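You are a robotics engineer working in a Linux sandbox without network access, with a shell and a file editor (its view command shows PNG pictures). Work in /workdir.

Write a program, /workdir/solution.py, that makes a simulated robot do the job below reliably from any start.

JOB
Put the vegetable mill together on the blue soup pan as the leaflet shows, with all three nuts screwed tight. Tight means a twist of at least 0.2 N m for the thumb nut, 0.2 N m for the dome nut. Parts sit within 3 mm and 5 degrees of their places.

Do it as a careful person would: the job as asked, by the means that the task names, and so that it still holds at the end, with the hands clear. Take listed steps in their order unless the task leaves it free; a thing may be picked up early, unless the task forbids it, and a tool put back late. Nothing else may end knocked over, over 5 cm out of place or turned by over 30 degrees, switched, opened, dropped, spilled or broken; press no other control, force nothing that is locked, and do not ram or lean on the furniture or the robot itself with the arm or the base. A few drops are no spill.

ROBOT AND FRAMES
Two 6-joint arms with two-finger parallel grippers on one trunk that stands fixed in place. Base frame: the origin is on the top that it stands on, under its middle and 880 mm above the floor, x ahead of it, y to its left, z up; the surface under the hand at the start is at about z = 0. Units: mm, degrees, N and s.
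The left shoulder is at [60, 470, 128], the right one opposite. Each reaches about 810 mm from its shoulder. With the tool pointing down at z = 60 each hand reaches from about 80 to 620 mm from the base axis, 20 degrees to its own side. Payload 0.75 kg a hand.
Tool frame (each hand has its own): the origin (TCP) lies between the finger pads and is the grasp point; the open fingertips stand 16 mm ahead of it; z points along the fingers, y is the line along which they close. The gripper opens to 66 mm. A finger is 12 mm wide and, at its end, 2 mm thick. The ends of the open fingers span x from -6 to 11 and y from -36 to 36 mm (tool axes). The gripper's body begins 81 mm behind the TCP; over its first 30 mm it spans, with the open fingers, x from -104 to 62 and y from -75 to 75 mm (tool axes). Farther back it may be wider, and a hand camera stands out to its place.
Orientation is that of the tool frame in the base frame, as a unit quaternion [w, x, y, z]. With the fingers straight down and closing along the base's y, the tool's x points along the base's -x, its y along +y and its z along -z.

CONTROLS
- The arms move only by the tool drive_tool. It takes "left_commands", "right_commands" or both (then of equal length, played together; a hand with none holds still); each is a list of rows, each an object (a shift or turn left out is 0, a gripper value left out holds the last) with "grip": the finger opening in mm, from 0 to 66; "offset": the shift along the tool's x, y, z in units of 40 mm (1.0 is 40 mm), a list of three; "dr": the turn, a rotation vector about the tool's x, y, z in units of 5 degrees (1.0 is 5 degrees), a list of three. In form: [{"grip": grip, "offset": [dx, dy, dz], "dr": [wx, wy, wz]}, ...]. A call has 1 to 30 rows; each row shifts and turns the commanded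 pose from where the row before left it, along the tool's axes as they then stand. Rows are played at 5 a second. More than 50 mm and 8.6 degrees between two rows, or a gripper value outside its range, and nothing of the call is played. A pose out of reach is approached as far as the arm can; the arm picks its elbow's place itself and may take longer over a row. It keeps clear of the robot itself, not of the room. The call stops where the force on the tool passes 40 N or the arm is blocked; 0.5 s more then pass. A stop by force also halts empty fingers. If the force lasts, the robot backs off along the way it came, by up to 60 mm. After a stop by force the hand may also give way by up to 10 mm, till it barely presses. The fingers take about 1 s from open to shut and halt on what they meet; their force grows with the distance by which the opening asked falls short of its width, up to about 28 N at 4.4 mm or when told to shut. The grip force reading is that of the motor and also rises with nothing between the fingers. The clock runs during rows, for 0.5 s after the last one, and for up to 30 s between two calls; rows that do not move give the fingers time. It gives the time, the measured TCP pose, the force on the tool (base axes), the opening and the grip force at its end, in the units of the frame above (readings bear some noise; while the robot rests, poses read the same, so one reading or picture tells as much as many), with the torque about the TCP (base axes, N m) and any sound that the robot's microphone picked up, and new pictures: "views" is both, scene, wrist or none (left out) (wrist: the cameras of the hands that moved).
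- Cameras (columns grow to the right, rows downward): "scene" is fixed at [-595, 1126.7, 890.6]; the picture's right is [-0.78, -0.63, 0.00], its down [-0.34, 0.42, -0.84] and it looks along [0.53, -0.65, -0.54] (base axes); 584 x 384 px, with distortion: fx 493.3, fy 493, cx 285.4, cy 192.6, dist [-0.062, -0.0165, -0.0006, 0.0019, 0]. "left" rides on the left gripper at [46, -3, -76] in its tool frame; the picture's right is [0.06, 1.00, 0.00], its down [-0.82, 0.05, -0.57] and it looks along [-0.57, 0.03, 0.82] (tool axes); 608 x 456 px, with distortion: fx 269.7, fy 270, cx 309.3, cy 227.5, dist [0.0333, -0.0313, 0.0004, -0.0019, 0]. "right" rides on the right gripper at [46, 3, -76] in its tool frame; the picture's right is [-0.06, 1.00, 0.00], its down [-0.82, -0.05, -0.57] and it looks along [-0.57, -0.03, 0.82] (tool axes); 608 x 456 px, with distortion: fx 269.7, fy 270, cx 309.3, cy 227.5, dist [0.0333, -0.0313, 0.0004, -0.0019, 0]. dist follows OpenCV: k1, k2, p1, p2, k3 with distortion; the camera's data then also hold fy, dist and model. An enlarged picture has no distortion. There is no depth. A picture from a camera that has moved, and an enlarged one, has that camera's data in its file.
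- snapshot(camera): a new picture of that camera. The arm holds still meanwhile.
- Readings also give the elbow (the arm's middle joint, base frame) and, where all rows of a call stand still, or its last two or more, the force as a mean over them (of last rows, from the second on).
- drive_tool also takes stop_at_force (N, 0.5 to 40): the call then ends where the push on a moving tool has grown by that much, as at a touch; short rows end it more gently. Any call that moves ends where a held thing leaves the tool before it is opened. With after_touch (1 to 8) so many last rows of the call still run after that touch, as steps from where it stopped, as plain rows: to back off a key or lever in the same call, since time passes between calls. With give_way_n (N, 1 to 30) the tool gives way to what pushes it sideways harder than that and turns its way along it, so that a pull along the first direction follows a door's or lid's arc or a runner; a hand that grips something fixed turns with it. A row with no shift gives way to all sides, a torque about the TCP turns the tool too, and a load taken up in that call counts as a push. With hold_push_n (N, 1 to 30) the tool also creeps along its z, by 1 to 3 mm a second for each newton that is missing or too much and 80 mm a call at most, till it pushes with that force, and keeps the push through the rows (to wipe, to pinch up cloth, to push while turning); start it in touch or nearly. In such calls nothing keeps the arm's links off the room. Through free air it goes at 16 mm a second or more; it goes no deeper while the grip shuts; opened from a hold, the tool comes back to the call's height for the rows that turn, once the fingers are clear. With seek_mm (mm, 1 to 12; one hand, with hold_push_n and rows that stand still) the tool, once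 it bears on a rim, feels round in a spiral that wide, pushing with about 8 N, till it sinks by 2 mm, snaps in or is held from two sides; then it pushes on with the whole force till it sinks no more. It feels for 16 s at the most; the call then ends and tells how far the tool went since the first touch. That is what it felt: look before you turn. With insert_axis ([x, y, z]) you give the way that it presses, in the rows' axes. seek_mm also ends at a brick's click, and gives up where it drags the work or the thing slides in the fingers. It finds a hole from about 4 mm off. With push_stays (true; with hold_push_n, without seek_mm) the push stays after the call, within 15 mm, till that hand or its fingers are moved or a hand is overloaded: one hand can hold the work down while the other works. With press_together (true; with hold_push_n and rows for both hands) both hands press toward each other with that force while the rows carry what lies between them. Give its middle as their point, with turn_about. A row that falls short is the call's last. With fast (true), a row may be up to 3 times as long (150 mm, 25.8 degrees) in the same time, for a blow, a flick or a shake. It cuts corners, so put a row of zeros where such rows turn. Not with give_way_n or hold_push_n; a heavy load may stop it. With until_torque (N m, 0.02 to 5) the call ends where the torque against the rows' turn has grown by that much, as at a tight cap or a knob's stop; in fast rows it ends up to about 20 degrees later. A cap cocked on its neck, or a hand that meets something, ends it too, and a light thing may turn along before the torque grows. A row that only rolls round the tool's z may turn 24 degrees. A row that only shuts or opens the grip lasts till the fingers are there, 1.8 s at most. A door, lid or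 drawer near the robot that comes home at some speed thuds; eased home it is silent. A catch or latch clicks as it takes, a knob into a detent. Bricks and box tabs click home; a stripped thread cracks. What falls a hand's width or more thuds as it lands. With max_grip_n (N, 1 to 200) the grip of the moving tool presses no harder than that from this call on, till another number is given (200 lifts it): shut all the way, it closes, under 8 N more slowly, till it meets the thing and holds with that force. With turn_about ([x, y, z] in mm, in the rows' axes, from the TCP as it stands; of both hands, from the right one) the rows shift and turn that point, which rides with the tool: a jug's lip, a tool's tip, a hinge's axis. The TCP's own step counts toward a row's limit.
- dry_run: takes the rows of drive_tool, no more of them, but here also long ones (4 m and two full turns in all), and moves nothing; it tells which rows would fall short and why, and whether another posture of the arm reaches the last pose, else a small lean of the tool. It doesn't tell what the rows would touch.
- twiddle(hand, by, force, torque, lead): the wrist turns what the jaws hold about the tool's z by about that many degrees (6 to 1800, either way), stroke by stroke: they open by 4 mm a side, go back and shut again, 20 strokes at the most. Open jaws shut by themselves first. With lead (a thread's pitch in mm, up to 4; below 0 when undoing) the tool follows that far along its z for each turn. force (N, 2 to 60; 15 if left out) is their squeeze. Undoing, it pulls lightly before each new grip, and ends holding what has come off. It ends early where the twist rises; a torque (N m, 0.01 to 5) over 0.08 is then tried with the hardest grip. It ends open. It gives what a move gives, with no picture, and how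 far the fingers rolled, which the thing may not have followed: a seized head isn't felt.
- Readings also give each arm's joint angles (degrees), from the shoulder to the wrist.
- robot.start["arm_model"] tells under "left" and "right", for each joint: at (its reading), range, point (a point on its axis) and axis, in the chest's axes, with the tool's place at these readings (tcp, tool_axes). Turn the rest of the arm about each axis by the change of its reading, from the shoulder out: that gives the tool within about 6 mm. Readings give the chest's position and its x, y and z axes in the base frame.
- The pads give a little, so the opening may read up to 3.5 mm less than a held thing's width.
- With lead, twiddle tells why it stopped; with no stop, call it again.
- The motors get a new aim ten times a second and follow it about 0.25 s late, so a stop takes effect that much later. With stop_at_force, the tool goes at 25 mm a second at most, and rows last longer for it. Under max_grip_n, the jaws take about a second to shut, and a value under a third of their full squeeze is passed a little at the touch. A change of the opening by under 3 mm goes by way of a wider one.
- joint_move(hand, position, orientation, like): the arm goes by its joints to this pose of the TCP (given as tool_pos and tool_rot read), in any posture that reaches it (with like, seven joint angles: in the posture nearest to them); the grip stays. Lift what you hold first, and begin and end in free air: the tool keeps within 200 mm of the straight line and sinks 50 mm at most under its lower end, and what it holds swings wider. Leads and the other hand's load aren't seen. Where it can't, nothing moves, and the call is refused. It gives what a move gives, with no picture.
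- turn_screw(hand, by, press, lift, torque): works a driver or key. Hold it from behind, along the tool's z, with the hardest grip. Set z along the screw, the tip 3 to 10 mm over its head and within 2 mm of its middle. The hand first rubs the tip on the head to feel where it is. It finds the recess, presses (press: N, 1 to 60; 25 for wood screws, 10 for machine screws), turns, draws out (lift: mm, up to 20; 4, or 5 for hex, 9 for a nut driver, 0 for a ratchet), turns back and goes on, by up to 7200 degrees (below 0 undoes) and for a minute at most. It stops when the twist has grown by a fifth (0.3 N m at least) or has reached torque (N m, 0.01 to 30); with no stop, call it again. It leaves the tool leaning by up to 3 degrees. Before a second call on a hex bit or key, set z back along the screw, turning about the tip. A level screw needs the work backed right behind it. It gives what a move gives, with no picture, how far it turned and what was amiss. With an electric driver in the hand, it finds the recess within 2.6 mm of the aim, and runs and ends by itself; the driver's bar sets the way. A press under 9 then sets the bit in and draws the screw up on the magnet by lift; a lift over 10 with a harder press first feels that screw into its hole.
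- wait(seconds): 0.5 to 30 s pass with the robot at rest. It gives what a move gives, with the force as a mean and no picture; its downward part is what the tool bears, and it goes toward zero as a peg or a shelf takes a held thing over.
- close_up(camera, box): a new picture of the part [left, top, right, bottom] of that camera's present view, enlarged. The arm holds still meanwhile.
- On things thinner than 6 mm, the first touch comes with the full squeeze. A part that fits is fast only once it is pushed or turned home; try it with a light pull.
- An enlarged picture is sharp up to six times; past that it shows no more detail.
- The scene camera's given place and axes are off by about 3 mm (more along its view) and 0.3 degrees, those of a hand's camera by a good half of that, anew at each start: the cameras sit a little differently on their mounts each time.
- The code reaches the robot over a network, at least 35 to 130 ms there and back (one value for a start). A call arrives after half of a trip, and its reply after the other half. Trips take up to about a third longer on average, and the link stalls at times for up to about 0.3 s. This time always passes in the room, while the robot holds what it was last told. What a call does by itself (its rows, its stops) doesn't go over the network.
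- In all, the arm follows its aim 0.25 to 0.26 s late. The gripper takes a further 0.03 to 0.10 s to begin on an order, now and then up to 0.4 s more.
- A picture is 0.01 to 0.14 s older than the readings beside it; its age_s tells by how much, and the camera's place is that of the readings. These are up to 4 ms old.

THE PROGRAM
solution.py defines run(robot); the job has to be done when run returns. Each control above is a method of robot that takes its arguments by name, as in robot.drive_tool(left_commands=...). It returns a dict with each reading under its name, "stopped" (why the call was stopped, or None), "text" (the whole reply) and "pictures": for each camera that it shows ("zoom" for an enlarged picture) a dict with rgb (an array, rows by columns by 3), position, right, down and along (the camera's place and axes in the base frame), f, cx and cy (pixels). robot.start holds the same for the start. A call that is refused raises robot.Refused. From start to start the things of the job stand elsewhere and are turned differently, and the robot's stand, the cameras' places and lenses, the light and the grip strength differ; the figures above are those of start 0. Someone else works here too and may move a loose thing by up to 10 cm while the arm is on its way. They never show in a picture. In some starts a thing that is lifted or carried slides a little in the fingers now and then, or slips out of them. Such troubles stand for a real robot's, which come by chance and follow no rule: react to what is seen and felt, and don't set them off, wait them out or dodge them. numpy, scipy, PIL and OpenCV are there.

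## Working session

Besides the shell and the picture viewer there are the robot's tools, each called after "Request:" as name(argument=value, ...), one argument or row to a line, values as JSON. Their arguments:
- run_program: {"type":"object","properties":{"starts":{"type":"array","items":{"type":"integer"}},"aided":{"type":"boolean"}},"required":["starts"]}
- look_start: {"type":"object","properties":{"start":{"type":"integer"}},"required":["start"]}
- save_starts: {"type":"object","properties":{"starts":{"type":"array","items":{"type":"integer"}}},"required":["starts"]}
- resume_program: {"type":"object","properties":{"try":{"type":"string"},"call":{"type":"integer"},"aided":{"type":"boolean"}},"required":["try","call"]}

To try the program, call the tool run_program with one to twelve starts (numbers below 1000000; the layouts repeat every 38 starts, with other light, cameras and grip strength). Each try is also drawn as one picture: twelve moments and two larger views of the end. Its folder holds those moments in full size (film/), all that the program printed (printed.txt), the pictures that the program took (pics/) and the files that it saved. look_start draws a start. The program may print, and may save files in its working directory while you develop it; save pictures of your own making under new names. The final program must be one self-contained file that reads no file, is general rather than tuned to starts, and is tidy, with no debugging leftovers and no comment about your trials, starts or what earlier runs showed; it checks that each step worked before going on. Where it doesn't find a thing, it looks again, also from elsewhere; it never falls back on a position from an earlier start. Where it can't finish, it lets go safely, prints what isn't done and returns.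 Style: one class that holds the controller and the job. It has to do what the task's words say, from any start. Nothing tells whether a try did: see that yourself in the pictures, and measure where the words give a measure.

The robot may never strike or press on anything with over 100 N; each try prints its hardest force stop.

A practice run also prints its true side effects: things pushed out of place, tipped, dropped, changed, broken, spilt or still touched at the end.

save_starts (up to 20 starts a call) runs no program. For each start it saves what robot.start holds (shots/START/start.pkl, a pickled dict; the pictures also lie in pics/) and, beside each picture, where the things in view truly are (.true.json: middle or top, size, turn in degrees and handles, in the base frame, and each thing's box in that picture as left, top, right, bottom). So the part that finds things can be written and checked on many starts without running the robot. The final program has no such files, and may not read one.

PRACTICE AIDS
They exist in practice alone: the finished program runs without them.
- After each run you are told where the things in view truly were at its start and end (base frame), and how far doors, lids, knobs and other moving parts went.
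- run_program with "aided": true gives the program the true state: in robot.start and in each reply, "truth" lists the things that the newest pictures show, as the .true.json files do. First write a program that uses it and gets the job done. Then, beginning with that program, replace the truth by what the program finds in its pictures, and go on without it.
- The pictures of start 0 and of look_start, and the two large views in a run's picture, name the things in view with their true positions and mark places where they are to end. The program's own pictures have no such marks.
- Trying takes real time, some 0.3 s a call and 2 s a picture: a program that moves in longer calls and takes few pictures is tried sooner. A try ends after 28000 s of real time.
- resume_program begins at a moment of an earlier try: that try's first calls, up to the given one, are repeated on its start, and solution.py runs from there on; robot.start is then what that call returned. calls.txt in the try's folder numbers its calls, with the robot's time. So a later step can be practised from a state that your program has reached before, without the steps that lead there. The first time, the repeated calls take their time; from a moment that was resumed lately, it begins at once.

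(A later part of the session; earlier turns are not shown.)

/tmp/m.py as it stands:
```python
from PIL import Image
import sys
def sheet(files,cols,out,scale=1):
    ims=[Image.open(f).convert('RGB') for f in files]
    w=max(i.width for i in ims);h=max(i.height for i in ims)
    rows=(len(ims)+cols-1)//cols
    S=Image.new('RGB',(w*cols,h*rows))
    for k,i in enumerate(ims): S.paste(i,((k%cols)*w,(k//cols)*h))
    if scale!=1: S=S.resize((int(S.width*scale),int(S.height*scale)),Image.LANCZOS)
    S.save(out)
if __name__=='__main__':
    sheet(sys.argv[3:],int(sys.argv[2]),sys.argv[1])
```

View /workdir/v/s1.png

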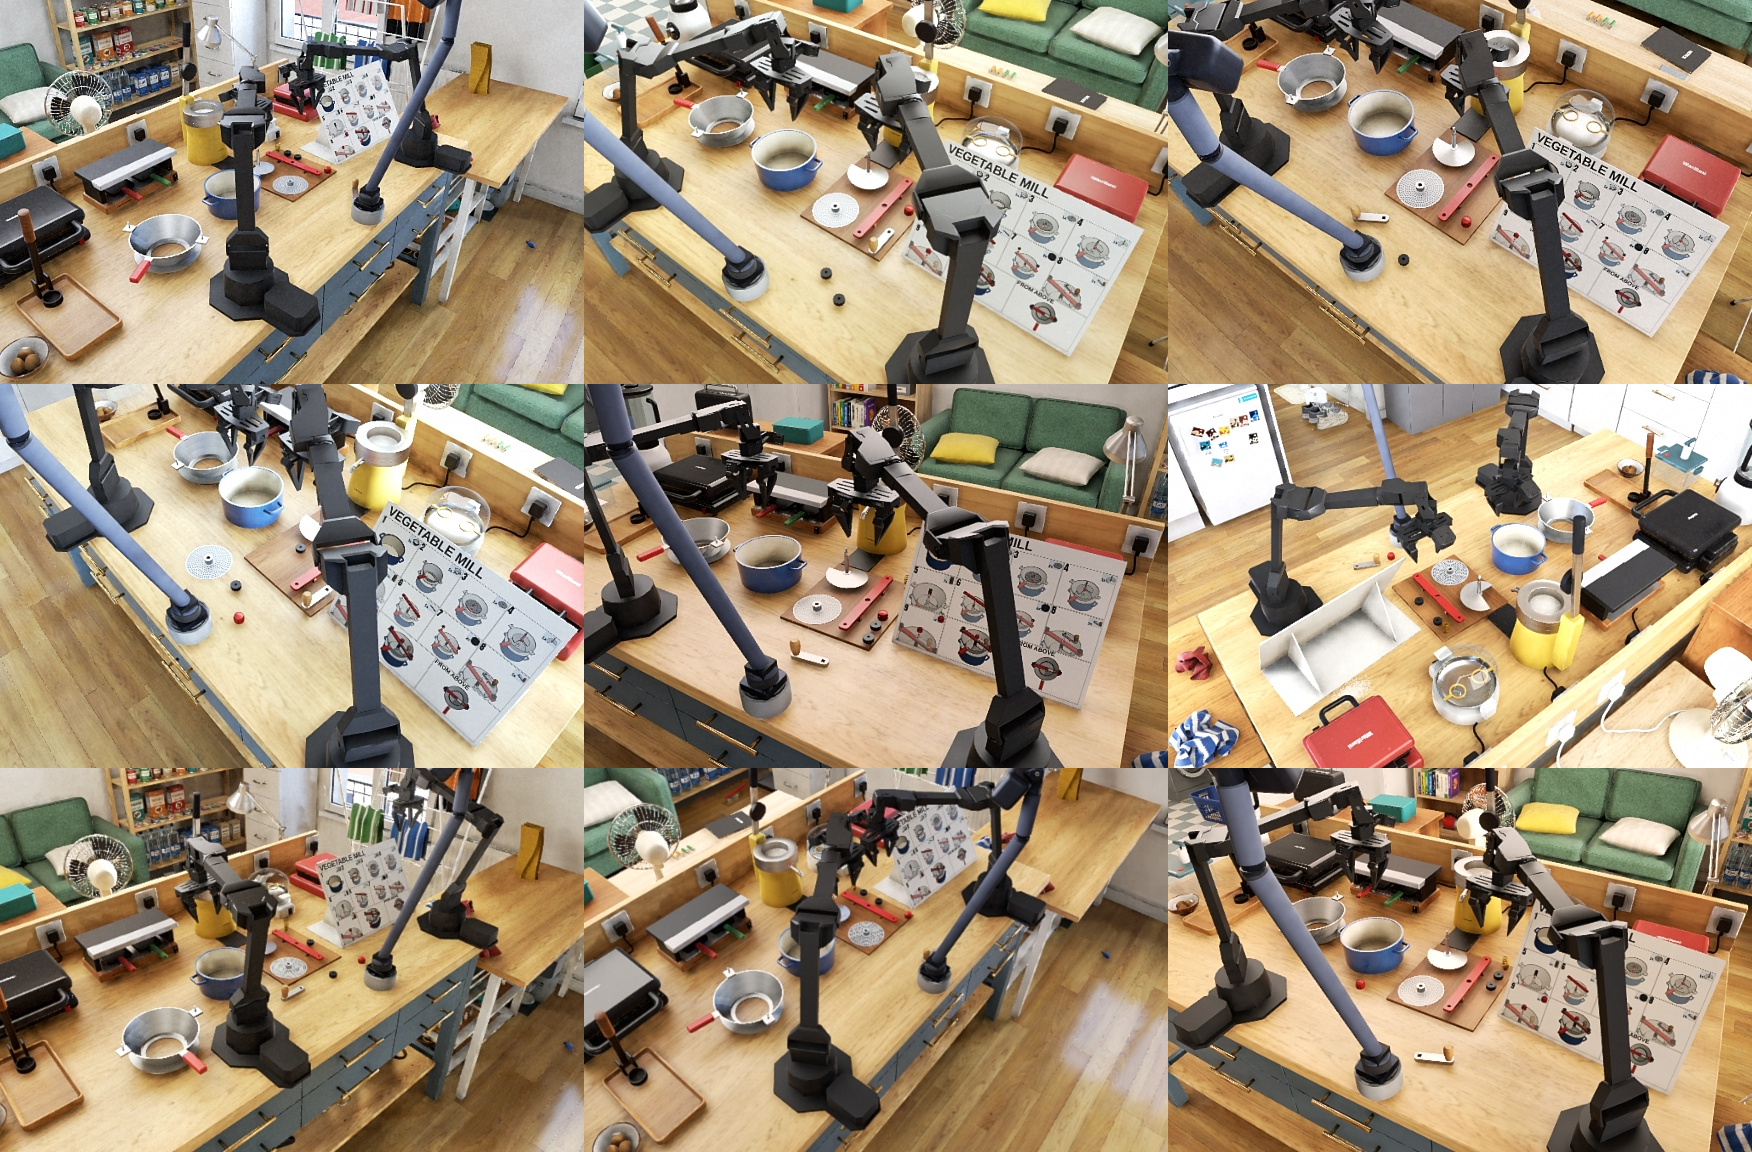

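```bash
cd /workdir; cat > /tmp/a.py <<'E'
import pickle, json, numpy as np
names=['enamel soup pan','mill bowl','mill parts board','sieve disc','mill paddle','mill spring','cross bar','mill crank','thumb nut','dome nut','vegetable mill leaflet']
ab=['pan','bowl','brd','disc','pad','spr','bar','crk','tn','dn','leaf']
for i in range(38):
    T={}
    for c in ['scene','left','right']:
        t=json.load(open(f'shots/{i}/pics/000_{c}.true.json'))['things']
        for x in t:
            T[(x['name'],tuple(x['centre']))]=x
    s=pickle.load(open(f'shots/{i}/start.pkl','rb'))
    o=f'{i} '
    for n,a in zip(names,ab):
        for x in T.values():
            if x['name']==n: o+=f"{a}({x['centre'][0]:.0f},{x['centre'][1]:.0f},{x['centre'][2]:.0f};{x['yaw']:.0f}{'T%d'%x['tilt'] if x['tilt'] else ''}) "
    print(o)
E
python3 /tmp/a.py
cat > solution.py <<'E'
import numpy as np
def run(robot):
    print(robot.start.keys())
    t={x['name']:x for x in robot.start['truth']} if isinstance(robot.start['truth'],list) else robot.start['truth']
    print(robot.start['truth'])
    b=t['vegetable mill leaflet']['box']
    l,tp,r,bt=b
    w=(r-l)/2;h=(bt-tp)/2
    robot.close_up(camera='scene',box=[l,tp,r,bt])
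    for i in range(2):
        for j in range(2):
            robot.close_up(camera='scene',box=[int(l+i*w),int(tp+j*h),int(l+(i+1)*w),int(tp+(j+1)*h)])
    print(dir(robot))
E
```

```text
0 pan(360,220,43;-90) bowl(313,549,47;-154) brd(360,-38,13;-90) disc(288,20,18;90) pad(432,20,62;90) spr(475,-138,29;90) bar(360,-83,25;0) crk(88,-71,25;-55) tn(428,-138,17;90) tn(380,-138,17;90) dn(242,-132,19;-36) leaf(322,-421,133;-96) 
1 pan(332,178,43;-84) bowl(347,508,47;-170) brd(360,-88,13;-90) disc(288,-30,18;90) pad(432,-30,62;90) spr(475,-188,29;90) bar(360,-133,25;0) crk(267,-188,34;-180) tn(121,-135,8;80) tn(83,-202,8;25) dn(391,-188,19;41) leaf(353,-459,133;-92) 
2 pan(330,222,43;-92) bowl(320,537,47;-163) brd(310,-38,13;-90) disc(238,20,18;90) pad(382,20,62;90) spr(425,-138,29;90) bar(310,-83,25;0) crk(98,66,25;122) tn(378,-138,17;90) tn(57,-75,8;44) dn(224,-134,19;-43) 
3 pan(360,220,43;-90) bowl(372,503,47;-174) brd(360,-38,13;-90) disc(148,136,9;9) pad(432,20,62;90) spr(475,-138,29;90) bar(360,-83,25;0) crk(267,-138,34;-180) tn(148,21,8;-7) tn(345,4,17;176) dn(96,-57,10;-109) leaf(349,-391,133;-92) 
4 pan(360,270,43;-90) bowl(319,554,47;-102) brd(360,12,13;-90) disc(288,70,18;90) pad(432,70,62;90) spr(475,-88,29;90) bar(360,-33,25;0) crk(135,-12,25;98) tn(291,-93,17;-126) tn(243,-100,17;79) dn(336,-88,19;90) leaf(367,-354,133;-91) 
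5 pan(313,242,43;-177) bowl(308,524,47;173) brd(310,-38,13;-90) disc(238,20,18;90) pad(382,20,62;90) spr(425,-138,29;90) bar(310,-83,25;0) crk(39,-174,25;66) tn(287,-135,17;11) tn(385,-137,17;110) dn(53,-88,10;55) leaf(294,-403,133;-85) 
6 pan(310,370,43;-90) bowl(138,664,47;-88) brd(310,112,13;-90) disc(238,170,18;90) pad(382,170,62;90) spr(425,12,29;90) bar(310,67,25;0) crk(133,247,25;89) tn(294,17,17;26) tn(116,90,8;144) dn(112,-44,10;80) leaf(298,-267,133;-91) 
7 pan(360,170,43;-90) bowl(354,468,47;169) brd(360,-88,13;-90) disc(288,-30,18;90) pad(432,-30,62;90) spr(475,-188,29;90) bar(360,-133,25;0) crk(64,-94,25;80) tn(428,-188,17;90) tn(355,-183,17;-152) dn(231,-190,19;-162) leaf(331,-454,133;-93) 
8 pan(360,270,43;-90) bowl(390,558,47;175) brd(360,12,13;-90) disc(288,70,18;90) pad(432,70,62;90) spr(475,-88,29;90) bar(360,-33,25;0) crk(106,-74,25;-70) tn(428,-88,17;90) tn(380,-88,17;90) dn(236,229,10;1) leaf(367,-362,133;-98) 
9 pan(349,148,43;176) bowl(327,452,47;-160) brd(360,-138,13;-90) disc(288,-80,18;90) pad(432,-80,62;90) spr(475,-238,29;90) bar(360,-183,25;0) crk(267,-238,34;-180) tn(436,-247,17;-103) tn(108,-106,8;-100) dn(126,-234,10;-165) leaf(332,-494,133;-90) 
10 pan(310,320,43;-90) bowl(300,604,47;180) brd(310,62,13;-90) disc(238,120,18;90) pad(382,120,62;90) spr(425,-38,29;90) bar(310,17,25;0) crk(81,8,25;-80) tn(229,-45,17;-31) tn(375,-42,17;-63) dn(286,-38,19;90) leaf(303,-308,133;-89) 
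11 pan(360,220,43;-90) bowl(348,504,47;-177) brd(360,-38,13;-90) disc(288,20,18;90) pad(432,20,62;90) spr(475,-138,29;90) bar(360,-83,25;0) crk(267,-138,34;-180) tn(170,-53,8;157) tn(75,-81,8;-36) dn(193,59,10;-100) leaf(364,-396,133;-86) 
12 pan(360,120,43;-90) bowl(376,413,47;-171) brd(360,-138,13;-90) disc(288,-80,18;90) pad(432,-80,62;90) spr(475,-238,29;90) bar(360,-183,25;0) crk(267,-238,34;-180) tn(175,-134,8;106) tn(60,-77,8;101) dn(336,-238,19;90) leaf(367,-498,133;-95) 
13 pan(353,294,43;-87) bowl(342,602,47;-163) disc(288,70,18;90) pad(432,70,62;90) spr(475,-88,29;90) bar(360,-33,25;0) crk(159,85,25;89) tn(428,-88,17;90) tn(101,7,8;-98) dn(207,250,10;-36) leaf(316,-371,133;-110) 
14 pan(374,239,43;-92) bowl(379,557,47;-12) brd(360,-38,13;-90) disc(169,67,14;-169T5) pad(432,20,62;90) spr(475,-138,29;90) bar(360,-83,25;0) crk(111,-125,25;-11) tn(428,-138,17;90) tn(333,1,17;-2) dn(294,-127,19;63) leaf(358,-401,133;-93) 
15 pan(360,270,43;-90) bowl(348,550,47;-178) brd(360,12,13;-90) disc(165,179,9;32) pad(432,70,62;90) spr(475,-88,29;90) bar(360,-33,25;0) crk(267,-88,34;-180) tn(428,-88,17;90) tn(380,-88,17;90) dn(336,-88,19;90) leaf(358,-364,133;-80) 
16 pan(209,238,43;-155) bowl(355,539,47;-78) brd(360,-38,13;-90) disc(288,20,18;90) pad(432,20,62;90) spr(475,-138,29;90) bar(360,-83,25;0) crk(127,-96,25;169) tn(428,-138,17;90) tn(253,-149,17;162) dn(125,27,10;-116) leaf(322,-403,133;-87) 
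17 pan(360,32,43;-85) bowl(335,346,47;-104) brd(360,-238,13;-90) disc(288,-180,18;90) pad(432,-180,62;90) spr(475,-338,29;90) bar(360,-283,25;0) crk(71,-176,25;-58) tn(428,-338,17;90) tn(176,-288,8;11) dn(322,-352,19;89) leaf(318,-610,133;-84) 
18 pan(331,241,43;-90) bowl(366,533,47;-1) brd(360,-38,13;-90) disc(132,130,9;-171) pad(432,20,62;90) spr(475,-138,29;90) bar(360,-83,25;0) crk(267,-138,34;-180) tn(388,-154,17;-178) tn(157,-82,8;-107) dn(84,-66,10;-166) leaf(354,-420,133;-93) 
19 pan(333,379,43;-87) bowl(174,682,47;-97) brd(310,112,13;-90) disc(238,170,18;90) pad(365,146,58;180T16) bar(310,67,25;0) crk(115,42,25;176) tn(378,12,17;90) tn(330,12,17;90) dn(244,17,19;102) leaf(306,-251,133;-88) 
20 pan(297,345,43;4) bowl(289,612,47;81) brd(360,62,13;-90) disc(288,120,18;90) pad(432,120,62;90) spr(475,-38,29;90) bar(360,17,25;0) crk(267,-38,34;-180) tn(88,-85,8;-119) dn(154,-36,10;-170) leaf(370,-299,133;-87) 
21 pan(294,386,43;-3) bowl(200,698,47;-167) brd(310,112,13;-90) disc(238,170,18;90) pad(382,170,62;90) spr(425,12,29;90) bar(310,67,25;0) crk(217,12,34;-180) tn(378,12,17;90) tn(108,51,8;25) dn(329,4,19;45) leaf(318,-257,133;-87) 
22 pan(285,240,43;29) bowl(353,567,47;-107) brd(360,-38,13;-90) disc(288,20,18;90) pad(432,20,62;90) spr(475,-138,29;90) bar(360,-83,25;0) crk(121,-70,25;-165) tn(401,-141,17;-51) tn(351,-125,17;-11) dn(303,-137,19;30) leaf(336,-403,133;-98) 
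23 pan(360,170,43;-90) bowl(356,465,47;176) brd(360,-88,13;-90) disc(181,75,14;-105T5) pad(432,-30,62;90) spr(475,-188,29;90) bar(360,-133,25;0) crk(72,-184,25;-26) tn(428,-188,17;90) tn(380,-188,17;90) dn(204,-249,10;-96) leaf(346,-457,133;-89) 
24 pan(360,220,43;-90) bowl(335,509,47;175) brd(360,-38,13;-90) disc(288,20,18;90) pad(432,20,62;90) spr(475,-138,29;90) bar(360,-83,25;0) crk(134,-63,25;142) tn(317,-145,17;30) tn(369,-135,17;-66) dn(219,122,10;13) leaf(358,-400,133;-87) 
25 pan(299,308,43;-173) bowl(294,617,47;-161) brd(310,62,13;-90) disc(238,120,18;90) pad(382,120,62;90) spr(425,-38,29;90) bar(310,17,25;0) crk(217,-38,34;-180) tn(378,-38,17;90) tn(302,-45,17;-85) dn(3,134,10;148) 
26 pan(310,170,43;-90) bowl(322,459,47;-178) brd(310,-88,13;-90) disc(238,-30,18;90) pad(382,-30,62;90) spr(425,-188,29;90) bar(310,-133,25;0) crk(224,-171,34;-1) tn(308,-195,17;63) tn(82,-111,8;39) dn(186,116,10;-156) leaf(314,-458,133;-97) 
27 pan(345,199,43;-89) bowl(364,485,47;-86) brd(360,-88,13;-90) disc(288,-30,18;90) pad(432,-30,62;90) spr(475,-188,29;90) bar(360,-133,25;0) crk(267,-188,34;-180) tn(428,-188,17;90) tn(380,-188,17;90) dn(92,-38,10;21) leaf(350,-457,133;-94) 
28 pan(373,123,43;-88) bowl(316,447,47;-174) brd(360,-138,13;-90) disc(169,-43,14;106T5) pad(432,-80,62;90) spr(475,-238,29;90) bar(360,-183,25;0) crk(267,-238,34;-180) tn(323,-57,17;-147) tn(279,-107,17;-120) dn(161,-198,10;-93) leaf(336,-515,133;-97) 
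29 pan(291,174,43;-1) bowl(301,457,47;-14) brd(310,-88,13;-90) disc(233,-41,18;-179) pad(382,-30,62;90) spr(425,-188,29;90) bar(310,-133,25;0) crk(217,-188,34;-180) tn(378,-188,17;90) tn(330,-188,17;90) dn(10,-112,10;18) leaf(289,-455,133;-96) 
30 pan(310,170,43;-90) bowl(318,447,47;-178) brd(310,-88,13;-90) disc(181,-37,18;-101) pad(382,-30,62;90) spr(425,-188,29;90) bar(310,-133,25;0) crk(217,-188,34;-180) tn(378,-188,17;90) tn(330,-188,17;90) dn(286,-188,19;90) leaf(312,-454,133;-89) 
31 pan(360,220,43;-90) bowl(376,493,47;89) brd(360,-38,13;-90) disc(288,20,18;90) pad(432,20,62;90) spr(475,-138,29;90) bar(360,-83,25;0) crk(180,153,25;31) tn(271,-135,17;-109) tn(380,-138,17;90) dn(88,-9,10;-133) leaf(330,-408,133;-100) 
32 pan(360,120,43;-90) bowl(342,439,47;-2) brd(360,-138,13;-90) disc(288,-80,18;90) pad(432,-80,62;90) spr(475,-238,29;90) bar(360,-183,25;0) crk(79,-117,25;-17) tn(167,-83,8;64) tn(380,-238,17;90) dn(166,11,10;-138) leaf(314,-508,133;-93) 
33 pan(361,322,43;-92) bowl(253,638,47;90) brd(360,62,13;-90) disc(288,120,18;90) pad(432,120,62;90) spr(475,-38,29;90) bar(360,17,25;0) crk(267,-38,34;-180) tn(344,-27,17;-111) tn(155,-38,8;8) dn(221,279,10;-71) leaf(369,-308,133;-92) 
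34 pan(360,170,43;-90) bowl(351,453,47;178) brd(360,-88,13;-90) disc(288,-30,18;90) pad(432,-30,62;90) spr(475,-188,29;90) bar(360,-133,25;0) crk(267,-188,34;-180) tn(428,-188,17;90) tn(189,-107,8;40) dn(174,51,10;121) leaf(331,-445,133;-89) 
35 pan(360,220,43;-90) bowl(371,518,47;-173) brd(360,-38,13;-90) disc(288,20,18;90) pad(432,20,62;90) spr(475,-138,29;90) bar(360,-83,25;0) crk(267,-138,34;-180) tn(428,-138,17;90) tn(156,-18,8;41) dn(95,-20,10;126) leaf(365,-419,133;-89) 
36 pan(388,234,43;177) bowl(299,509,47;-170) brd(360,-38,13;-90) disc(288,20,18;90) pad(432,20,62;90) spr(475,-138,29;90) bar(360,-83,25;0) crk(267,-138,34;-180) tn(380,-138,17;90) dn(184,121,10;-50) leaf(329,-400,133;-90) 
37 pan(360,120,43;-90) bowl(334,413,47;-177) brd(360,-138,13;-90) disc(288,-80,18;90) pad(432,-80,62;90) spr(475,-238,29;90) bar(360,-183,25;0) crk(267,-238,34;-180) tn(141,-238,8;-13) tn(423,-243,17;-77) leaf(359,-511,133;-89) 
```

Request:
look_start(
  start=1,
)

```text
clock: 0.0
left_tool_pos: [276.7, 87.8, 278.7]
left_tool_rot: [-0.004, 0.001, 1.0, 0.007]
left_contact_force: [0.7, 0.9, 0.2]
left_torque: [-0.03, 0.03, 0.01]
left_opening: 65.9
left_grasp_force: 0.1
left_joint angles: [60.5, 19.3, 0.0, 53.9, 0.0, 107.7, 60.3]
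left_elbow: [137.1, 335.0, 392.1]
right_tool_pos: [298.9, -190.3, 281.6]
right_tool_rot: [-0.003, -0.001, 1.0, -0.004]
right_contact_force: [-0.3, -1.4, 0.3]
right_torque: [-0.02, -0.01, 0.01]
right_opening: 65.9
right_grasp_force: 0.1
right_joint angles: [49.5, 3.0, 0.0, 76.0, 0.0, 101.6, 49.4]
right_elbow: [109.0, -412.9, 424.1]
chest position: [-0.1, 0.0, 128.0]
chest axes: [[1.0, 0.0, 0.0], [0.0, 1.0, 0.0], [0.0, 0.0, 1.0]]
pictures: runs/003_start1/pics/000_scene.png, runs/003_start1/pics/000_right.png, runs/003_start1/pics/000_left.png
```

View /workdir/runs/003_start1/pics/000_scene.png

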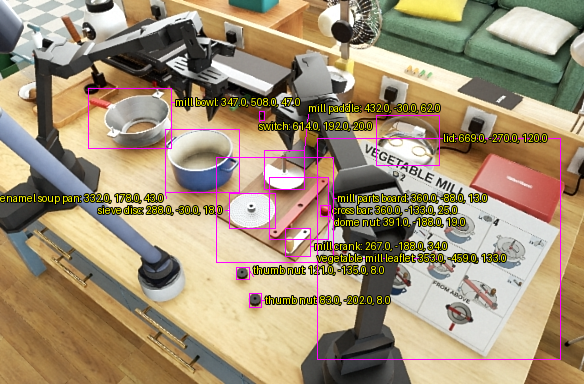

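Request:
run_program(
  starts=[1],
  aided=true,
)

```text
start 1: the program crashed; ended at 0 s after 0 calls; force stops 0; side effects: none; picture: runs/004_start1/film.png
truly, at the start (base frame, mm): enamel soup pan middle [332.0, 178.0, 43.0], turned -84.0 degrees; mill bowl middle [347.0, 508.0, 47.0], turned -170.0 degrees; sieve disc middle [288.0, -30.0, 18.0], turned 90.0 degrees; mill paddle middle [432.0, -30.0, 62.0], turned 90.0 degrees; mill spring middle [475.0, -188.0, 29.0], turned 90.0 degrees; cross bar middle [360.0, -133.0, 25.0], turned 0.0 degrees; mill crank middle [267.0, -188.0, 34.0], turned -180.0 degrees; thumb nut middle [121.0, -135.0, 8.0], turned 80.0 degrees; thumb nut middle [83.0, -202.0, 8.0], turned 25.0 degrees; dome nut middle [391.0, -188.0, 19.0], turned 41.0 degrees; mill parts board middle [360.0, -88.0, 13.0], turned -90.0 degrees; vegetable mill leaflet middle [353.0, -459.0, 133.0], turned -92.0 degrees; switch middle [552.0, -282.0, 22.0], turned to -7.0 degrees (shut -7.0, open 7.0); lid middle [669.0, -270.0, 120.0], turned to -0.0 degrees (shut 0.0, open 88.0); reamer middle [670.0, -10.0, 171.0], turned to 0.0 degrees (shut 0.0, open 90.0); switch middle [614.0, 192.0, 20.0], turned to -7.0 degrees (shut -7.0, open 7.0)
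truly, at the end (base frame, mm): enamel soup pan middle [332.0, 178.0, 43.0], turned -84.0 degrees; mill bowl middle [347.0, 508.0, 47.0], turned -170.0 degrees; sieve disc middle [288.0, -30.0, 18.0], turned 90.0 degrees; mill paddle middle [432.0, -30.0, 62.0], turned 90.0 degrees; mill spring middle [475.0, -188.0, 29.0], turned 90.0 degrees; cross bar middle [360.0, -133.0, 25.0], turned 0.0 degrees; mill crank middle [267.0, -188.0, 34.0], turned -180.0 degrees; thumb nut middle [121.0, -135.0, 8.0], turned 80.0 degrees; thumb nut middle [83.0, -202.0, 8.0], turned 25.0 degrees; dome nut middle [391.0, -188.0, 19.0], turned 41.0 degrees; mill parts board middle [360.0, -88.0, 13.0], turned -90.0 degrees; vegetable mill leaflet middle [353.0, -459.0, 133.0], turned -92.0 degrees; switch middle [552.0, -282.0, 22.0], turned to -7.0 degrees (shut -7.0, open 7.0); lid middle [669.0, -270.0, 120.0], turned to -0.0 degrees (shut 0.0, open 88.0); reamer middle [670.0, -10.0, 171.0], turned to 0.0 degrees (shut 0.0, open 90.0); switch middle [614.0, 192.0, 20.0], turned to -7.0 degrees (shut -7.0, open 7.0)
truly, parts that move: switch turns from -7 (shut) to 7 (open) degrees: -7 at the start, -7 to -7 on the way, -7 at the end; lid turns from 0 (shut) to 88 (open) degrees: -0 at the start, -0 to -0 on the way, -0 at the end; reamer turns from 0 (shut) to 90 (open) degrees: 0 at the start, 0 to 0 on the way, 0 at the end; switch turns from -7 (shut) to 7 (open) degrees: -7 at the start, -7 to -7 on the way, -7 at the end
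, 18.0], 'size': [120.0, 120.0, 18.0], 'yaw': 90.0, 'tilt': 0, 'foot_top_z': [9.0, 27.0]}, {'name': 'mill paddle', 'centre': [432.0, -30.0, 62.0], 'size': [112.0, 112.0, 100.0], 'yaw': 90.0, 'tilt': 0, 'foot_top_z': [12.0, 112.0]}, {'name': 'mill spring', 'centre': [475.0, -188.0, 29.0], 'size': [19.0, 19.0, 40.0], 'yaw': 90.0, 'tilt': 0, 'foot_top_z': [9.0, 49.0]}, {'name': 'cross bar', 'centre': [360.0, -133.0, 25.0], 'size': [244.0, 26.0, 8.0], 'yaw': 0.0, 'tilt': 0, 'foot_top_z': [21.0, 29.0]}, {'name': 'mill crank', 'centre': [267.0, -188.0, 34.0], 'size': [90.0, 23.0, 50.0], 'yaw': -180.0, 'tilt': 0, 'foot_top_z': [9.0, 59.0]}, {'name': 'thumb nut', 'centre': [121.0, -135.0, 8.0], 'size': [27.0, 27.0, 16.0], 'yaw': 80.0, 'tilt': 0, 'foot_top_z': [0.0, 16.0]}, {'name': 'thumb nut', 'centre': [83.0, -202.0, 8.0], 'size': [27.0, 27.0, 16.0], 'yaw': 25.0, 'tilt': 0, 'foot_top_z': [0.0, 16.0]}, {'name': 'dome nut', 'centre': [391.0, -188.0, 19.0], 'size': [26.0, 26.0, 20.0], 'yaw': 41.0, 'tilt': 0, 'foot_top_z': [9.0, 29.0]}, {'name': 'mill parts board', 'centre': [360.0, -88.0, 13.0], 'size': [250.0, 275.0, 25.0], 'yaw': -90.0, 'tilt': 0, 'foot_top_z': [0.0, 25.0]}, {'name': 'vegetable mill leaflet', 'centre': [353.0, -459.0, 133.0], 'size': [420.0, 193.0, 265.0], 'yaw': -92.0, 'tilt': 0, 'foot_top_z': [0.0, 265.0]}, {'name': 'switch', 'centre': [552.0, -282.0, 22.0], 'handles': [[549.0, -282.0, 13.0]], 'moves': 'turns', 'axis': [0.0, -1.0, 0.0], 'pivot': [554.0, -282.0, 22.0], 'now': -7.0, 'shut_open': [-7.0, 7.0]}, {'name': 'lid', 'centre': [669.0, -270.0, 120.0], 'handles': [[570.0, -270.0, 82.0]], 'moves': 'turns', 'axis': [0.0, 1.0, 0.0], 'pivot': [762.0, -270.0, 78.0], 'now': -0.0, 'shut_open': [0.0, 88.0]}, {'name': 'reamer', 'centre': [670.0, -10.0, 171.0], 'moves':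 'turns', 'axis': [0.0, 0.0, 1.0], 'pivot': [670.0, -10.0, 170.0], 'now': 0.0, 'shut_open': [0.0, 90.0]}, {'name': 'switch', 'centre': [614.0, 192.0, 20.0], 'handles': [[611.0, 192.0, 12.0]], 'moves': 'turns', 'axis': [0.0, -1.0, 0.0], 'pivot': [615.0, 192.0, 20.0], 'now': -7.0, 'shut_open': [-7.0, 7.0]}]
Traceback (most recent call last):
  File "solution.py", line 6, in run
    b=t['vegetable mill leaflet']['box']
      ~~~~~~~~~~~~~~~~~~~~~~~~~~~^^^^^^^
KeyError: 'box'
```

```bash
cd /workdir; cat > solution.py <<'E'
import numpy as np
from scipy.spatial.transform import Rotation as Rot
def pose(r,h):
    q=r[h+'_tool_rot']
    return np.array(r[h+'_tool_pos'],float),Rot.from_quat([q[1],q[2],q[3],q[0]]).as_matrix()
def rows(p0,R0,p1,R1,step=40,ang=8):
    rv=Rot.from_matrix(R0.T@R1).as_rotvec()
    n=int(max(1,np.ceil(np.linalg.norm(p1-p0)/step),np.ceil(np.degrees(np.linalg.norm(rv))/ang)))
    out=[];R=R0
    for i in range(n):
        out.append({'offset':list(R.T@(p1-p0)/n/40),'dr':list(np.degrees(rv)/n/5)})
        R=R@Rot.from_rotvec(rv/n).as_matrix()
    return out
def run(robot):
    r=robot.start
    p,R=pose(r,'right')
    # tool so that camera looks to -y
    R1=Rot.from_euler('z',-90,degrees=True).as_matrix()@np.diag([-1.,1,-1])
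    R1=Rot.from_euler('x',-25,degrees=True).as_matrix()@R1
    p1=np.array([350,-170,300.])
    r=robot.drive_tool(right_commands=[{'offset':[0,0,-1]}]*2)
    p,R=pose(r,'right')
    r=robot.drive_tool(right_commands=rows(p,R,p1,R1),views='both')
    print(r['text'])
    for b in ([150,0,450,225],[150,110,450,335]):
        z=robot.close_up(camera='right',box=b)
    print({k:v for k,v in z['pictures']['zoom'].items() if k!='rgb'},z['pictures']['zoom']['rgb'].shape)
    print(z['text'])
    for b in ([365,135,465,215],[450,170,570,260],[330,190,450,290],[420,230,540,350]):
        z=robot.close_up(camera='scene',box=b)
E
```

```text
(no output)
```

Request:
run_program(
  starts=[1],
  aided=true,
)

```text
start 1: the program ran to its end; ended at 4 s after 8 calls; force stops 0; side effects: none; picture: runs/005_start1/film.png
truly, at the start (base frame, mm): enamel soup pan middle [332.0, 178.0, 43.0], turned -84.0 degrees; mill bowl middle [347.0, 508.0, 47.0], turned -170.0 degrees; sieve disc middle [288.0, -30.0, 18.0], turned 90.0 degrees; mill paddle middle [432.0, -30.0, 62.0], turned 90.0 degrees; mill spring middle [475.0, -188.0, 29.0], turned 90.0 degrees; cross bar middle [360.0, -133.0, 25.0], turned 0.0 degrees; mill crank middle [267.0, -188.0, 34.0], turned -180.0 degrees; thumb nut middle [121.0, -135.0, 8.0], turned 80.0 degrees; thumb nut middle [83.0, -202.0, 8.0], turned 25.0 degrees; dome nut middle [391.0, -188.0, 19.0], turned 41.0 degrees; mill parts board middle [360.0, -88.0, 13.0], turned -90.0 degrees; vegetable mill leaflet middle [353.0, -459.0, 133.0], turned -92.0 degrees; switch middle [552.0, -282.0, 22.0], turned to -7.0 degrees (shut -7.0, open 7.0); lid middle [669.0, -270.0, 120.0], turned to -0.0 degrees (shut 0.0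, open 88.0); reamer middle [670.0, -10.0, 171.0], turned to 0.0 degrees (shut 0.0, open 90.0); switch middle [614.0, 192.0, 20.0], turned to -7.0 degrees (shut -7.0, open 7.0)
truly, at the end (base frame, mm): enamel soup pan middle [332.0, 178.0, 43.0], turned -84.0 degrees; mill bowl middle [347.0, 508.0, 47.0], turned -170.0 degrees; sieve disc middle [288.0, -30.0, 18.0], turned 90.0 degrees; mill paddle middle [432.0, -30.0, 62.0], turned 90.0 degrees; mill spring middle [475.0, -188.0, 29.0], turned 90.0 degrees; cross bar middle [360.0, -133.0, 25.0], turned 0.0 degrees; mill crank middle [267.0, -188.0, 34.0], turned -180.0 degrees; thumb nut middle [121.0, -135.0, 8.0], turned 80.0 degrees; thumb nut middle [83.0, -202.0, 8.0], turned 25.0 degrees; dome nut middle [391.0, -188.0, 19.0], turned 41.0 degrees; mill parts board middle [360.0, -88.0, 13.0], turned -90.0 degrees; vegetable mill leaflet middle [353.0, -459.0, 133.0], turned -92.0 degrees; switch middle [552.0, -282.0, 22.0], turned to -7.0 degrees (shut -7.0, open 7.0); reamer middle [670.0, -10.0, 171.0], turned to 0.0 degrees (shut 0.0, open 90.0); lid middle [669.0, -270.0, 120.0], turned to -0.0 degrees (shut 0.0, open 88.0); arm middle [732.0, -10.0, 367.0], turned to 79.9 degrees (shut 80.0, open 0.0)
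truly, parts that move: switch turns from -7 (shut) to 7 (open) degrees: -7 at the start, -7 to -7 on the way, -7 at the end; lid turns from 0 (shut) to 88 (open) degrees: -0 at the start, -0 to -0 on the way, -0 at the end; reamer turns from 0 (shut) to 90 (open) degrees: 0 at the start, 0 to 0 on the way, 0 at the end; switch turns from -7 (shut) to 7 (open) degrees: -7 at the start, -7 to -7 on the way, -7 at the end; third upper bench drawer from the left slides from 0 (shut) to 405 (open) mm: 0 at the start, 0 to 0 on the way, 0 at the end; switch turns from -7 (shut) to 7 (open) degrees: -7 at the start, -7 to -7 on the way, -7 at the end; arm turns from 80 (shut) to 0 (open) degrees: 79.9 at the start, 79.9 to 79.9 on the way, 79.9 at the end
clock: 3.3
left_tool_pos: [276.4, 88.3, 279.1]
left_tool_rot: [-0.003, 0.001, 1.0, 0.008]
left_contact_force: [-1.7, 3.5, -3.2]
left_torque: [-0.11, -0.06, -0.04]
left_opening: 65.9
left_grasp_force: 0.0
left_joint angles: [60.5, 19.3, 0.0, 53.8, -0.1, 108.0, 60.3]
left_elbow: [135.9, 335.1, 391.0]
right_tool_pos: [335.4, -175.9, 318.8]
right_tool_rot: [0.112, 0.514, 0.843, -0.113]
right_contact_force: [-6.4, -8.7, -8.0]
right_torque: [0.13, -0.06, 0.08]
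right_opening: 65.9
right_grasp_force: 0.1
right_joint angles: [53.7, 21.9, 0.0, 43.6, -17.1, 125.3, 107.9]
right_elbow: [159.1, -334.9, 384.1]
right hand out of reach, approached as far as the arm can: row 9 (row 9: joint 5 at its end (1 is at the shoulder); short by 3.0 mm and 4.0 degrees)
right joints allow a turn about the tool's z of: [60.0, -280.0]
chest position: [-0.1, 0.0, 128.0]
chest axes: [[1.0, 0.0, 0.0], [0.0, 1.0, 0.0], [0.0, 0.0, 1.0]]
{'position': array([ 311.2, -112.5,  376.9]), 'right': array([ 0.917 ,  0.3947, -0.0572]), 'down': array([ 0.2789, -0.5321,  0.7995]), 'along': array([ 0.2852, -0.7491, -0.5981]), 'f': 547.8, 'cx': 321.5, 'cy': 237.2, 'age_s': 0.101} (454, 608, 3)
2.03 times; it has an f, cx and cy of its own
```

```bash
cd /workdir; ls -R runs/005_start1; cat runs/005_start1/calls.txt; python3 /tmp/m.py v/s1.png 3 runs/005_start1/pics/00[1-9]*.png
```

```text
runs/005_start1:
calls.txt
film
film.png
pics
printed.txt
solution.py

runs/005_start1/film:
00_0s.png
01_0s.png
02_0s.png
03_3s.png
04_3s.png
05_3s.png
06_3s.png
07_3s.png
08_3s.png
09_4s.png
10_4s.png
11_4s.png

runs/005_start1/pics:
000_left.json
000_left.png
000_right.json
000_right.png
000_scene.json
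000_scene.png
002_right.json
002_right.png
002_scene.json
002_scene.png
003_zoom.json
003_zoom.png
004_zoom.json
004_zoom.png
005_zoom.json
005_zoom.png
006_zoom.json
006_zoom.png
007_zoom.json
007_zoom.png
008_zoom.json
008_zoom.png
1 1.0 s drive_tool
2 3.3 s drive_tool
3 3.4 s close_up
4 3.5 s close_up
5 3.5 s close_up
6 3.6 s close_up
7 3.6 s close_up
8 3.7 s close_up
```

View /workdir/v/s1.png

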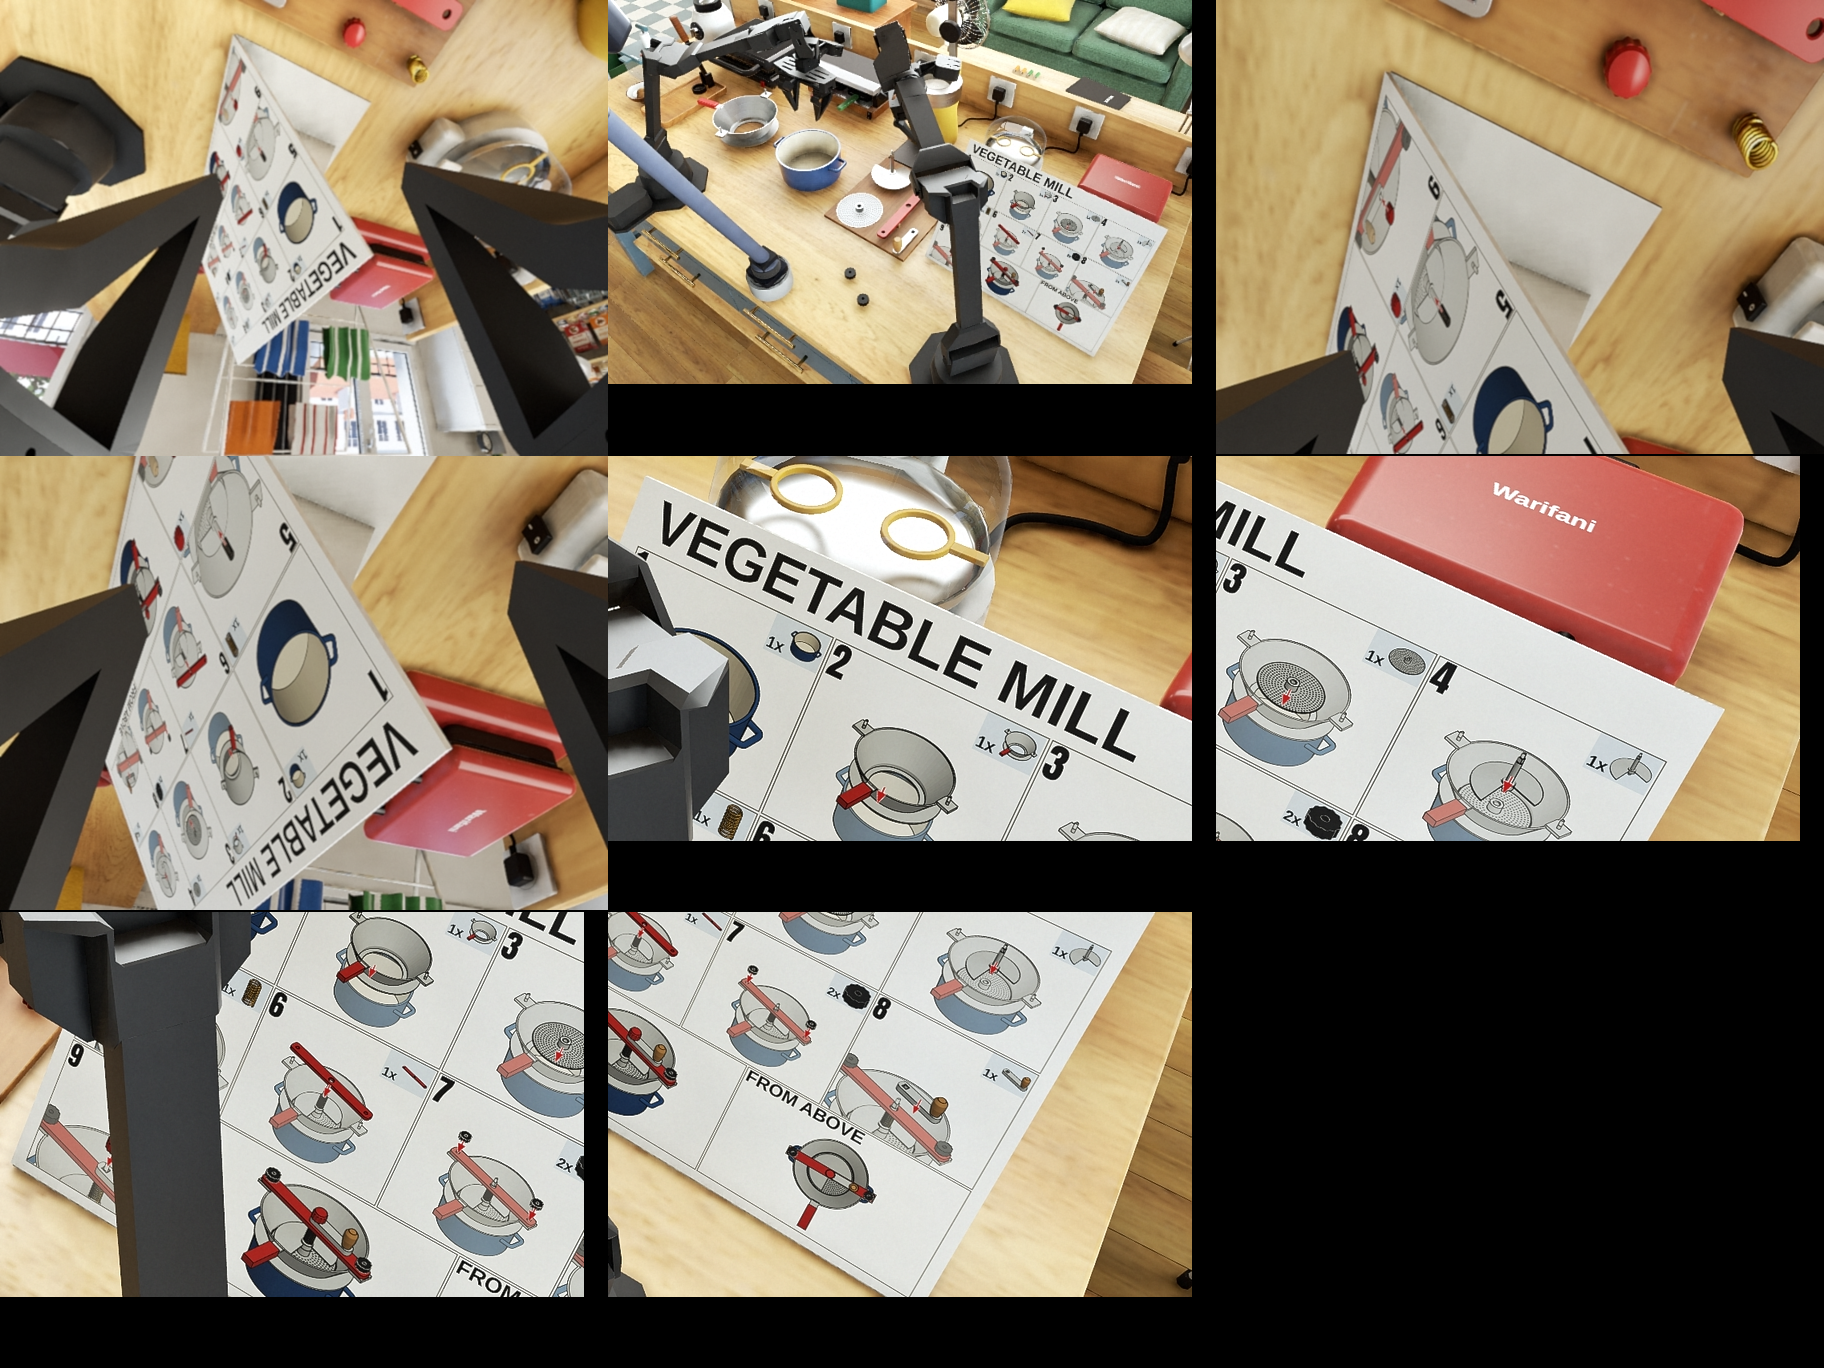

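```bash
cd /workdir; cat > solution.py <<'E'
import numpy as np
from scipy.spatial.transform import Rotation as Rot
def pose(r,h):
    q=r[h+'_tool_rot']
    return np.array(r[h+'_tool_pos'],float),Rot.from_quat([q[1],q[2],q[3],q[0]]).as_matrix()
def rows(p0,R0,p1,R1,step=40,ang=8):
    rv=Rot.from_matrix(R0.T@R1).as_rotvec()
    n=int(max(1,np.ceil(np.linalg.norm(p1-p0)/step),np.ceil(np.degrees(np.linalg.norm(rv))/ang)))
    out=[];R=R0
    for i in range(n):
        out.append({'offset':list(R.T@(p1-p0)/n/40),'dr':list(np.degrees(rv)/n/5)})
        R=R@Rot.from_rotvec(rv/n).as_matrix()
    return out
def proj(c,P):
    d=np.array(P)-c['position']
    return np.array([c['cx']+c['f']*(d@c['right'])/(d@c['along']),c['cy']+c['f']*(d@c['down'])/(d@c['along'])])
def run(robot):
    r=robot.start
    p,R=pose(r,'right')
    D=np.diag([-1.,1,-1])
    r=robot.drive_tool(right_commands=rows(p,R,np.array([p[0],p[1],340]),D))
    p,R=pose(r,'right')
    r=robot.drive_tool(right_commands=rows(p,R,np.array([200,-250,340]),D))
    p,R=pose(r,'right')
    r=robot.drive_tool(right_commands=rows(p,R,np.array([165,-440,270]),D),views='both')
    print(r['text'])
    c=r['pictures']['right']
    for y in range(4):
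      for z in range(3):
        P=[353-85+ (z*80+40)*0.55, -459+157-105*y, z*75+40]
        u=proj(c,P)
        print(u)
        u=np.clip(u,[70,52],[608-70,456-52])
        robot.close_up(camera='right',box=[int(u[0]-70),int(u[1]-52),int(u[0]+70),int(u[1]+52)])
E
```

```text
(no output)
```

Request:
run_program(
  starts=[1],
)

```text
start 1: the program ran to its end; ended at 5 s after 15 calls; force stops 0; side effects: none; picture: runs/006_start1/film.png
truly, at the start (base frame, mm): enamel soup pan middle [332.0, 178.0, 43.0], turned -84.0 degrees; mill bowl middle [347.0, 508.0, 47.0], turned -170.0 degrees; sieve disc middle [288.0, -30.0, 18.0], turned 90.0 degrees; mill paddle middle [432.0, -30.0, 62.0], turned 90.0 degrees; mill spring middle [475.0, -188.0, 29.0], turned 90.0 degrees; cross bar middle [360.0, -133.0, 25.0], turned 0.0 degrees; mill crank middle [267.0, -188.0, 34.0], turned -180.0 degrees; thumb nut middle [121.0, -135.0, 8.0], turned 80.0 degrees; thumb nut middle [83.0, -202.0, 8.0], turned 25.0 degrees; dome nut middle [391.0, -188.0, 19.0], turned 41.0 degrees; mill parts board middle [360.0, -88.0, 13.0], turned -90.0 degrees; vegetable mill leaflet middle [353.0, -459.0, 133.0], turned -92.0 degrees; switch middle [552.0, -282.0, 22.0], turned to -7.0 degrees (shut -7.0, open 7.0); lid middle [669.0, -270.0, 120.0], turned to -0.0 degrees (shut 0.0, open 88.0); reamer middle [670.0, -10.0, 171.0], turned to 0.0 degrees (shut 0.0, open 90.0); switch middle [614.0, 192.0, 20.0], turned to -7.0 degrees (shut -7.0, open 7.0)
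truly, at the end (base frame, mm): enamel soup pan middle [332.0, 178.0, 43.0], turned -84.0 degrees; mill bowl middle [347.0, 508.0, 47.0], turned -170.0 degrees; sieve disc middle [288.0, -30.0, 18.0], turned 90.0 degrees; mill paddle middle [432.0, -30.0, 62.0], turned 90.0 degrees; mill spring middle [475.0, -188.0, 29.0], turned 90.0 degrees; cross bar middle [360.0, -133.0, 25.0], turned 0.0 degrees; mill crank middle [267.0, -188.0, 34.0], turned -180.0 degrees; thumb nut middle [121.0, -135.0, 8.0], turned 80.0 degrees; thumb nut middle [83.0, -202.0, 8.0], turned 25.0 degrees; dome nut middle [391.0, -188.0, 19.0], turned 41.0 degrees; vegetable mill leaflet middle [353.0, -459.0, 133.0], turned -92.0 degrees; mill parts board middle [360.0, -88.0, 13.0], turned -90.0 degrees; fourth upper bench drawer from the left middle [163.0, -451.0, -126.0], slid to 0.0 (shut 0.0, open 405.0); reamer middle [670.0, -10.0, 171.0], turned to 0.0 degrees (shut 0.0, open 90.0); switch middle [614.0, 192.0, 20.0], turned to -7.0 degrees (shut -7.0, open 7.0); third upper bench drawer from the left middle [163.0, -17.0, -126.0], slid to 0.0 (shut 0.0, open 405.0)
truly, parts that move: switch turns from -7 (shut) to 7 (open) degrees: -7 at the start, -7 to -7 on the way, -7 at the end; lid turns from 0 (shut) to 88 (open) degrees: -0 at the start, -0 to -0 on the way, -0 at the end; reamer turns from 0 (shut) to 90 (open) degrees: 0 at the start, 0 to 0 on the way, 0 at the end; switch turns from -7 (shut) to 7 (open) degrees: -7 at the start, -7 to -7 on the way, -7 at the end; third upper bench drawer from the left slides from 0 (shut) to 405 (open) mm: 0 at the start, 0 to 0 on the way, 0 at the end; switch turns from -7 (shut) to 7 (open) degrees: -7 at the start, -7 to -7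 on the way, -7 at the end; fourth upper bench drawer from the left slides from 0 (shut) to 405 (open) mm: 0 at the start, 0 to 0 on the way, 0 at the end
clock: 4.1
left_tool_pos: [276.4, 88.3, 279.2]
left_tool_rot: [-0.003, 0.001, 1.0, 0.008]
left_contact_force: [-1.2, 3.7, -2.1]
left_torque: [-0.1, -0.01, -0.02]
left_opening: 65.9
left_grasp_force: 0.0
left_joint angles: [60.5, 19.3, 0.0, 53.8, -0.1, 108.0, 60.3]
left_elbow: [136.0, 335.1, 391.0]
right_tool_pos: [167.9, -440.2, 272.5]
right_tool_rot: [0.006, -0.001, 1.0, 0.005]
right_contact_force: [2.9, 0.5, 2.7]
right_torque: [0.02, -0.24, -0.03]
right_opening: 65.9
right_grasp_force: 0.1
right_joint angles: [14.6, -46.4, 0.0, 118.1, 0.4, 107.5, 14.7]
right_elbow: [-110.0, -514.0, 378.0]
right joints allow a turn about the tool's z of: [160.0, -190.0]
chest position: [-0.1, 0.0, 128.0]
chest axes: [[1.0, 0.0, 0.0], [0.0, 1.0, 0.0], [0.0, 0.0, 1.0]]
[420.87745971 188.92254112]
[436.36013949 253.47871435]
[455.79954837 334.53276083]
[338.94628091 193.49248699]
[345.09266208 258.00632543]
[352.79457169 338.84735019]
[258.27336337 197.99224973]
[255.38292647 262.45665982]
[251.76800177 343.07906965]
[178.82994226 202.4234338 ]
[167.19138912 266.83167919]
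[152.6633822 347.230284 ]
```

```bash
cd /workdir; python3 - <<'E'
from PIL import Image
import glob
fs=sorted(glob.glob('runs/006_start1/pics/*zoom.png'))
S=Image.new('RGB',(480*4,360*3))
for k,f in enumerate(fs):
    S.paste(Image.open(f).rotate(180).resize((480,360),Image.LANCZOS),((k//3)*480,(2-k%3)*360))
S.save('v/s1.png')
E
```

```text
(no output)
```

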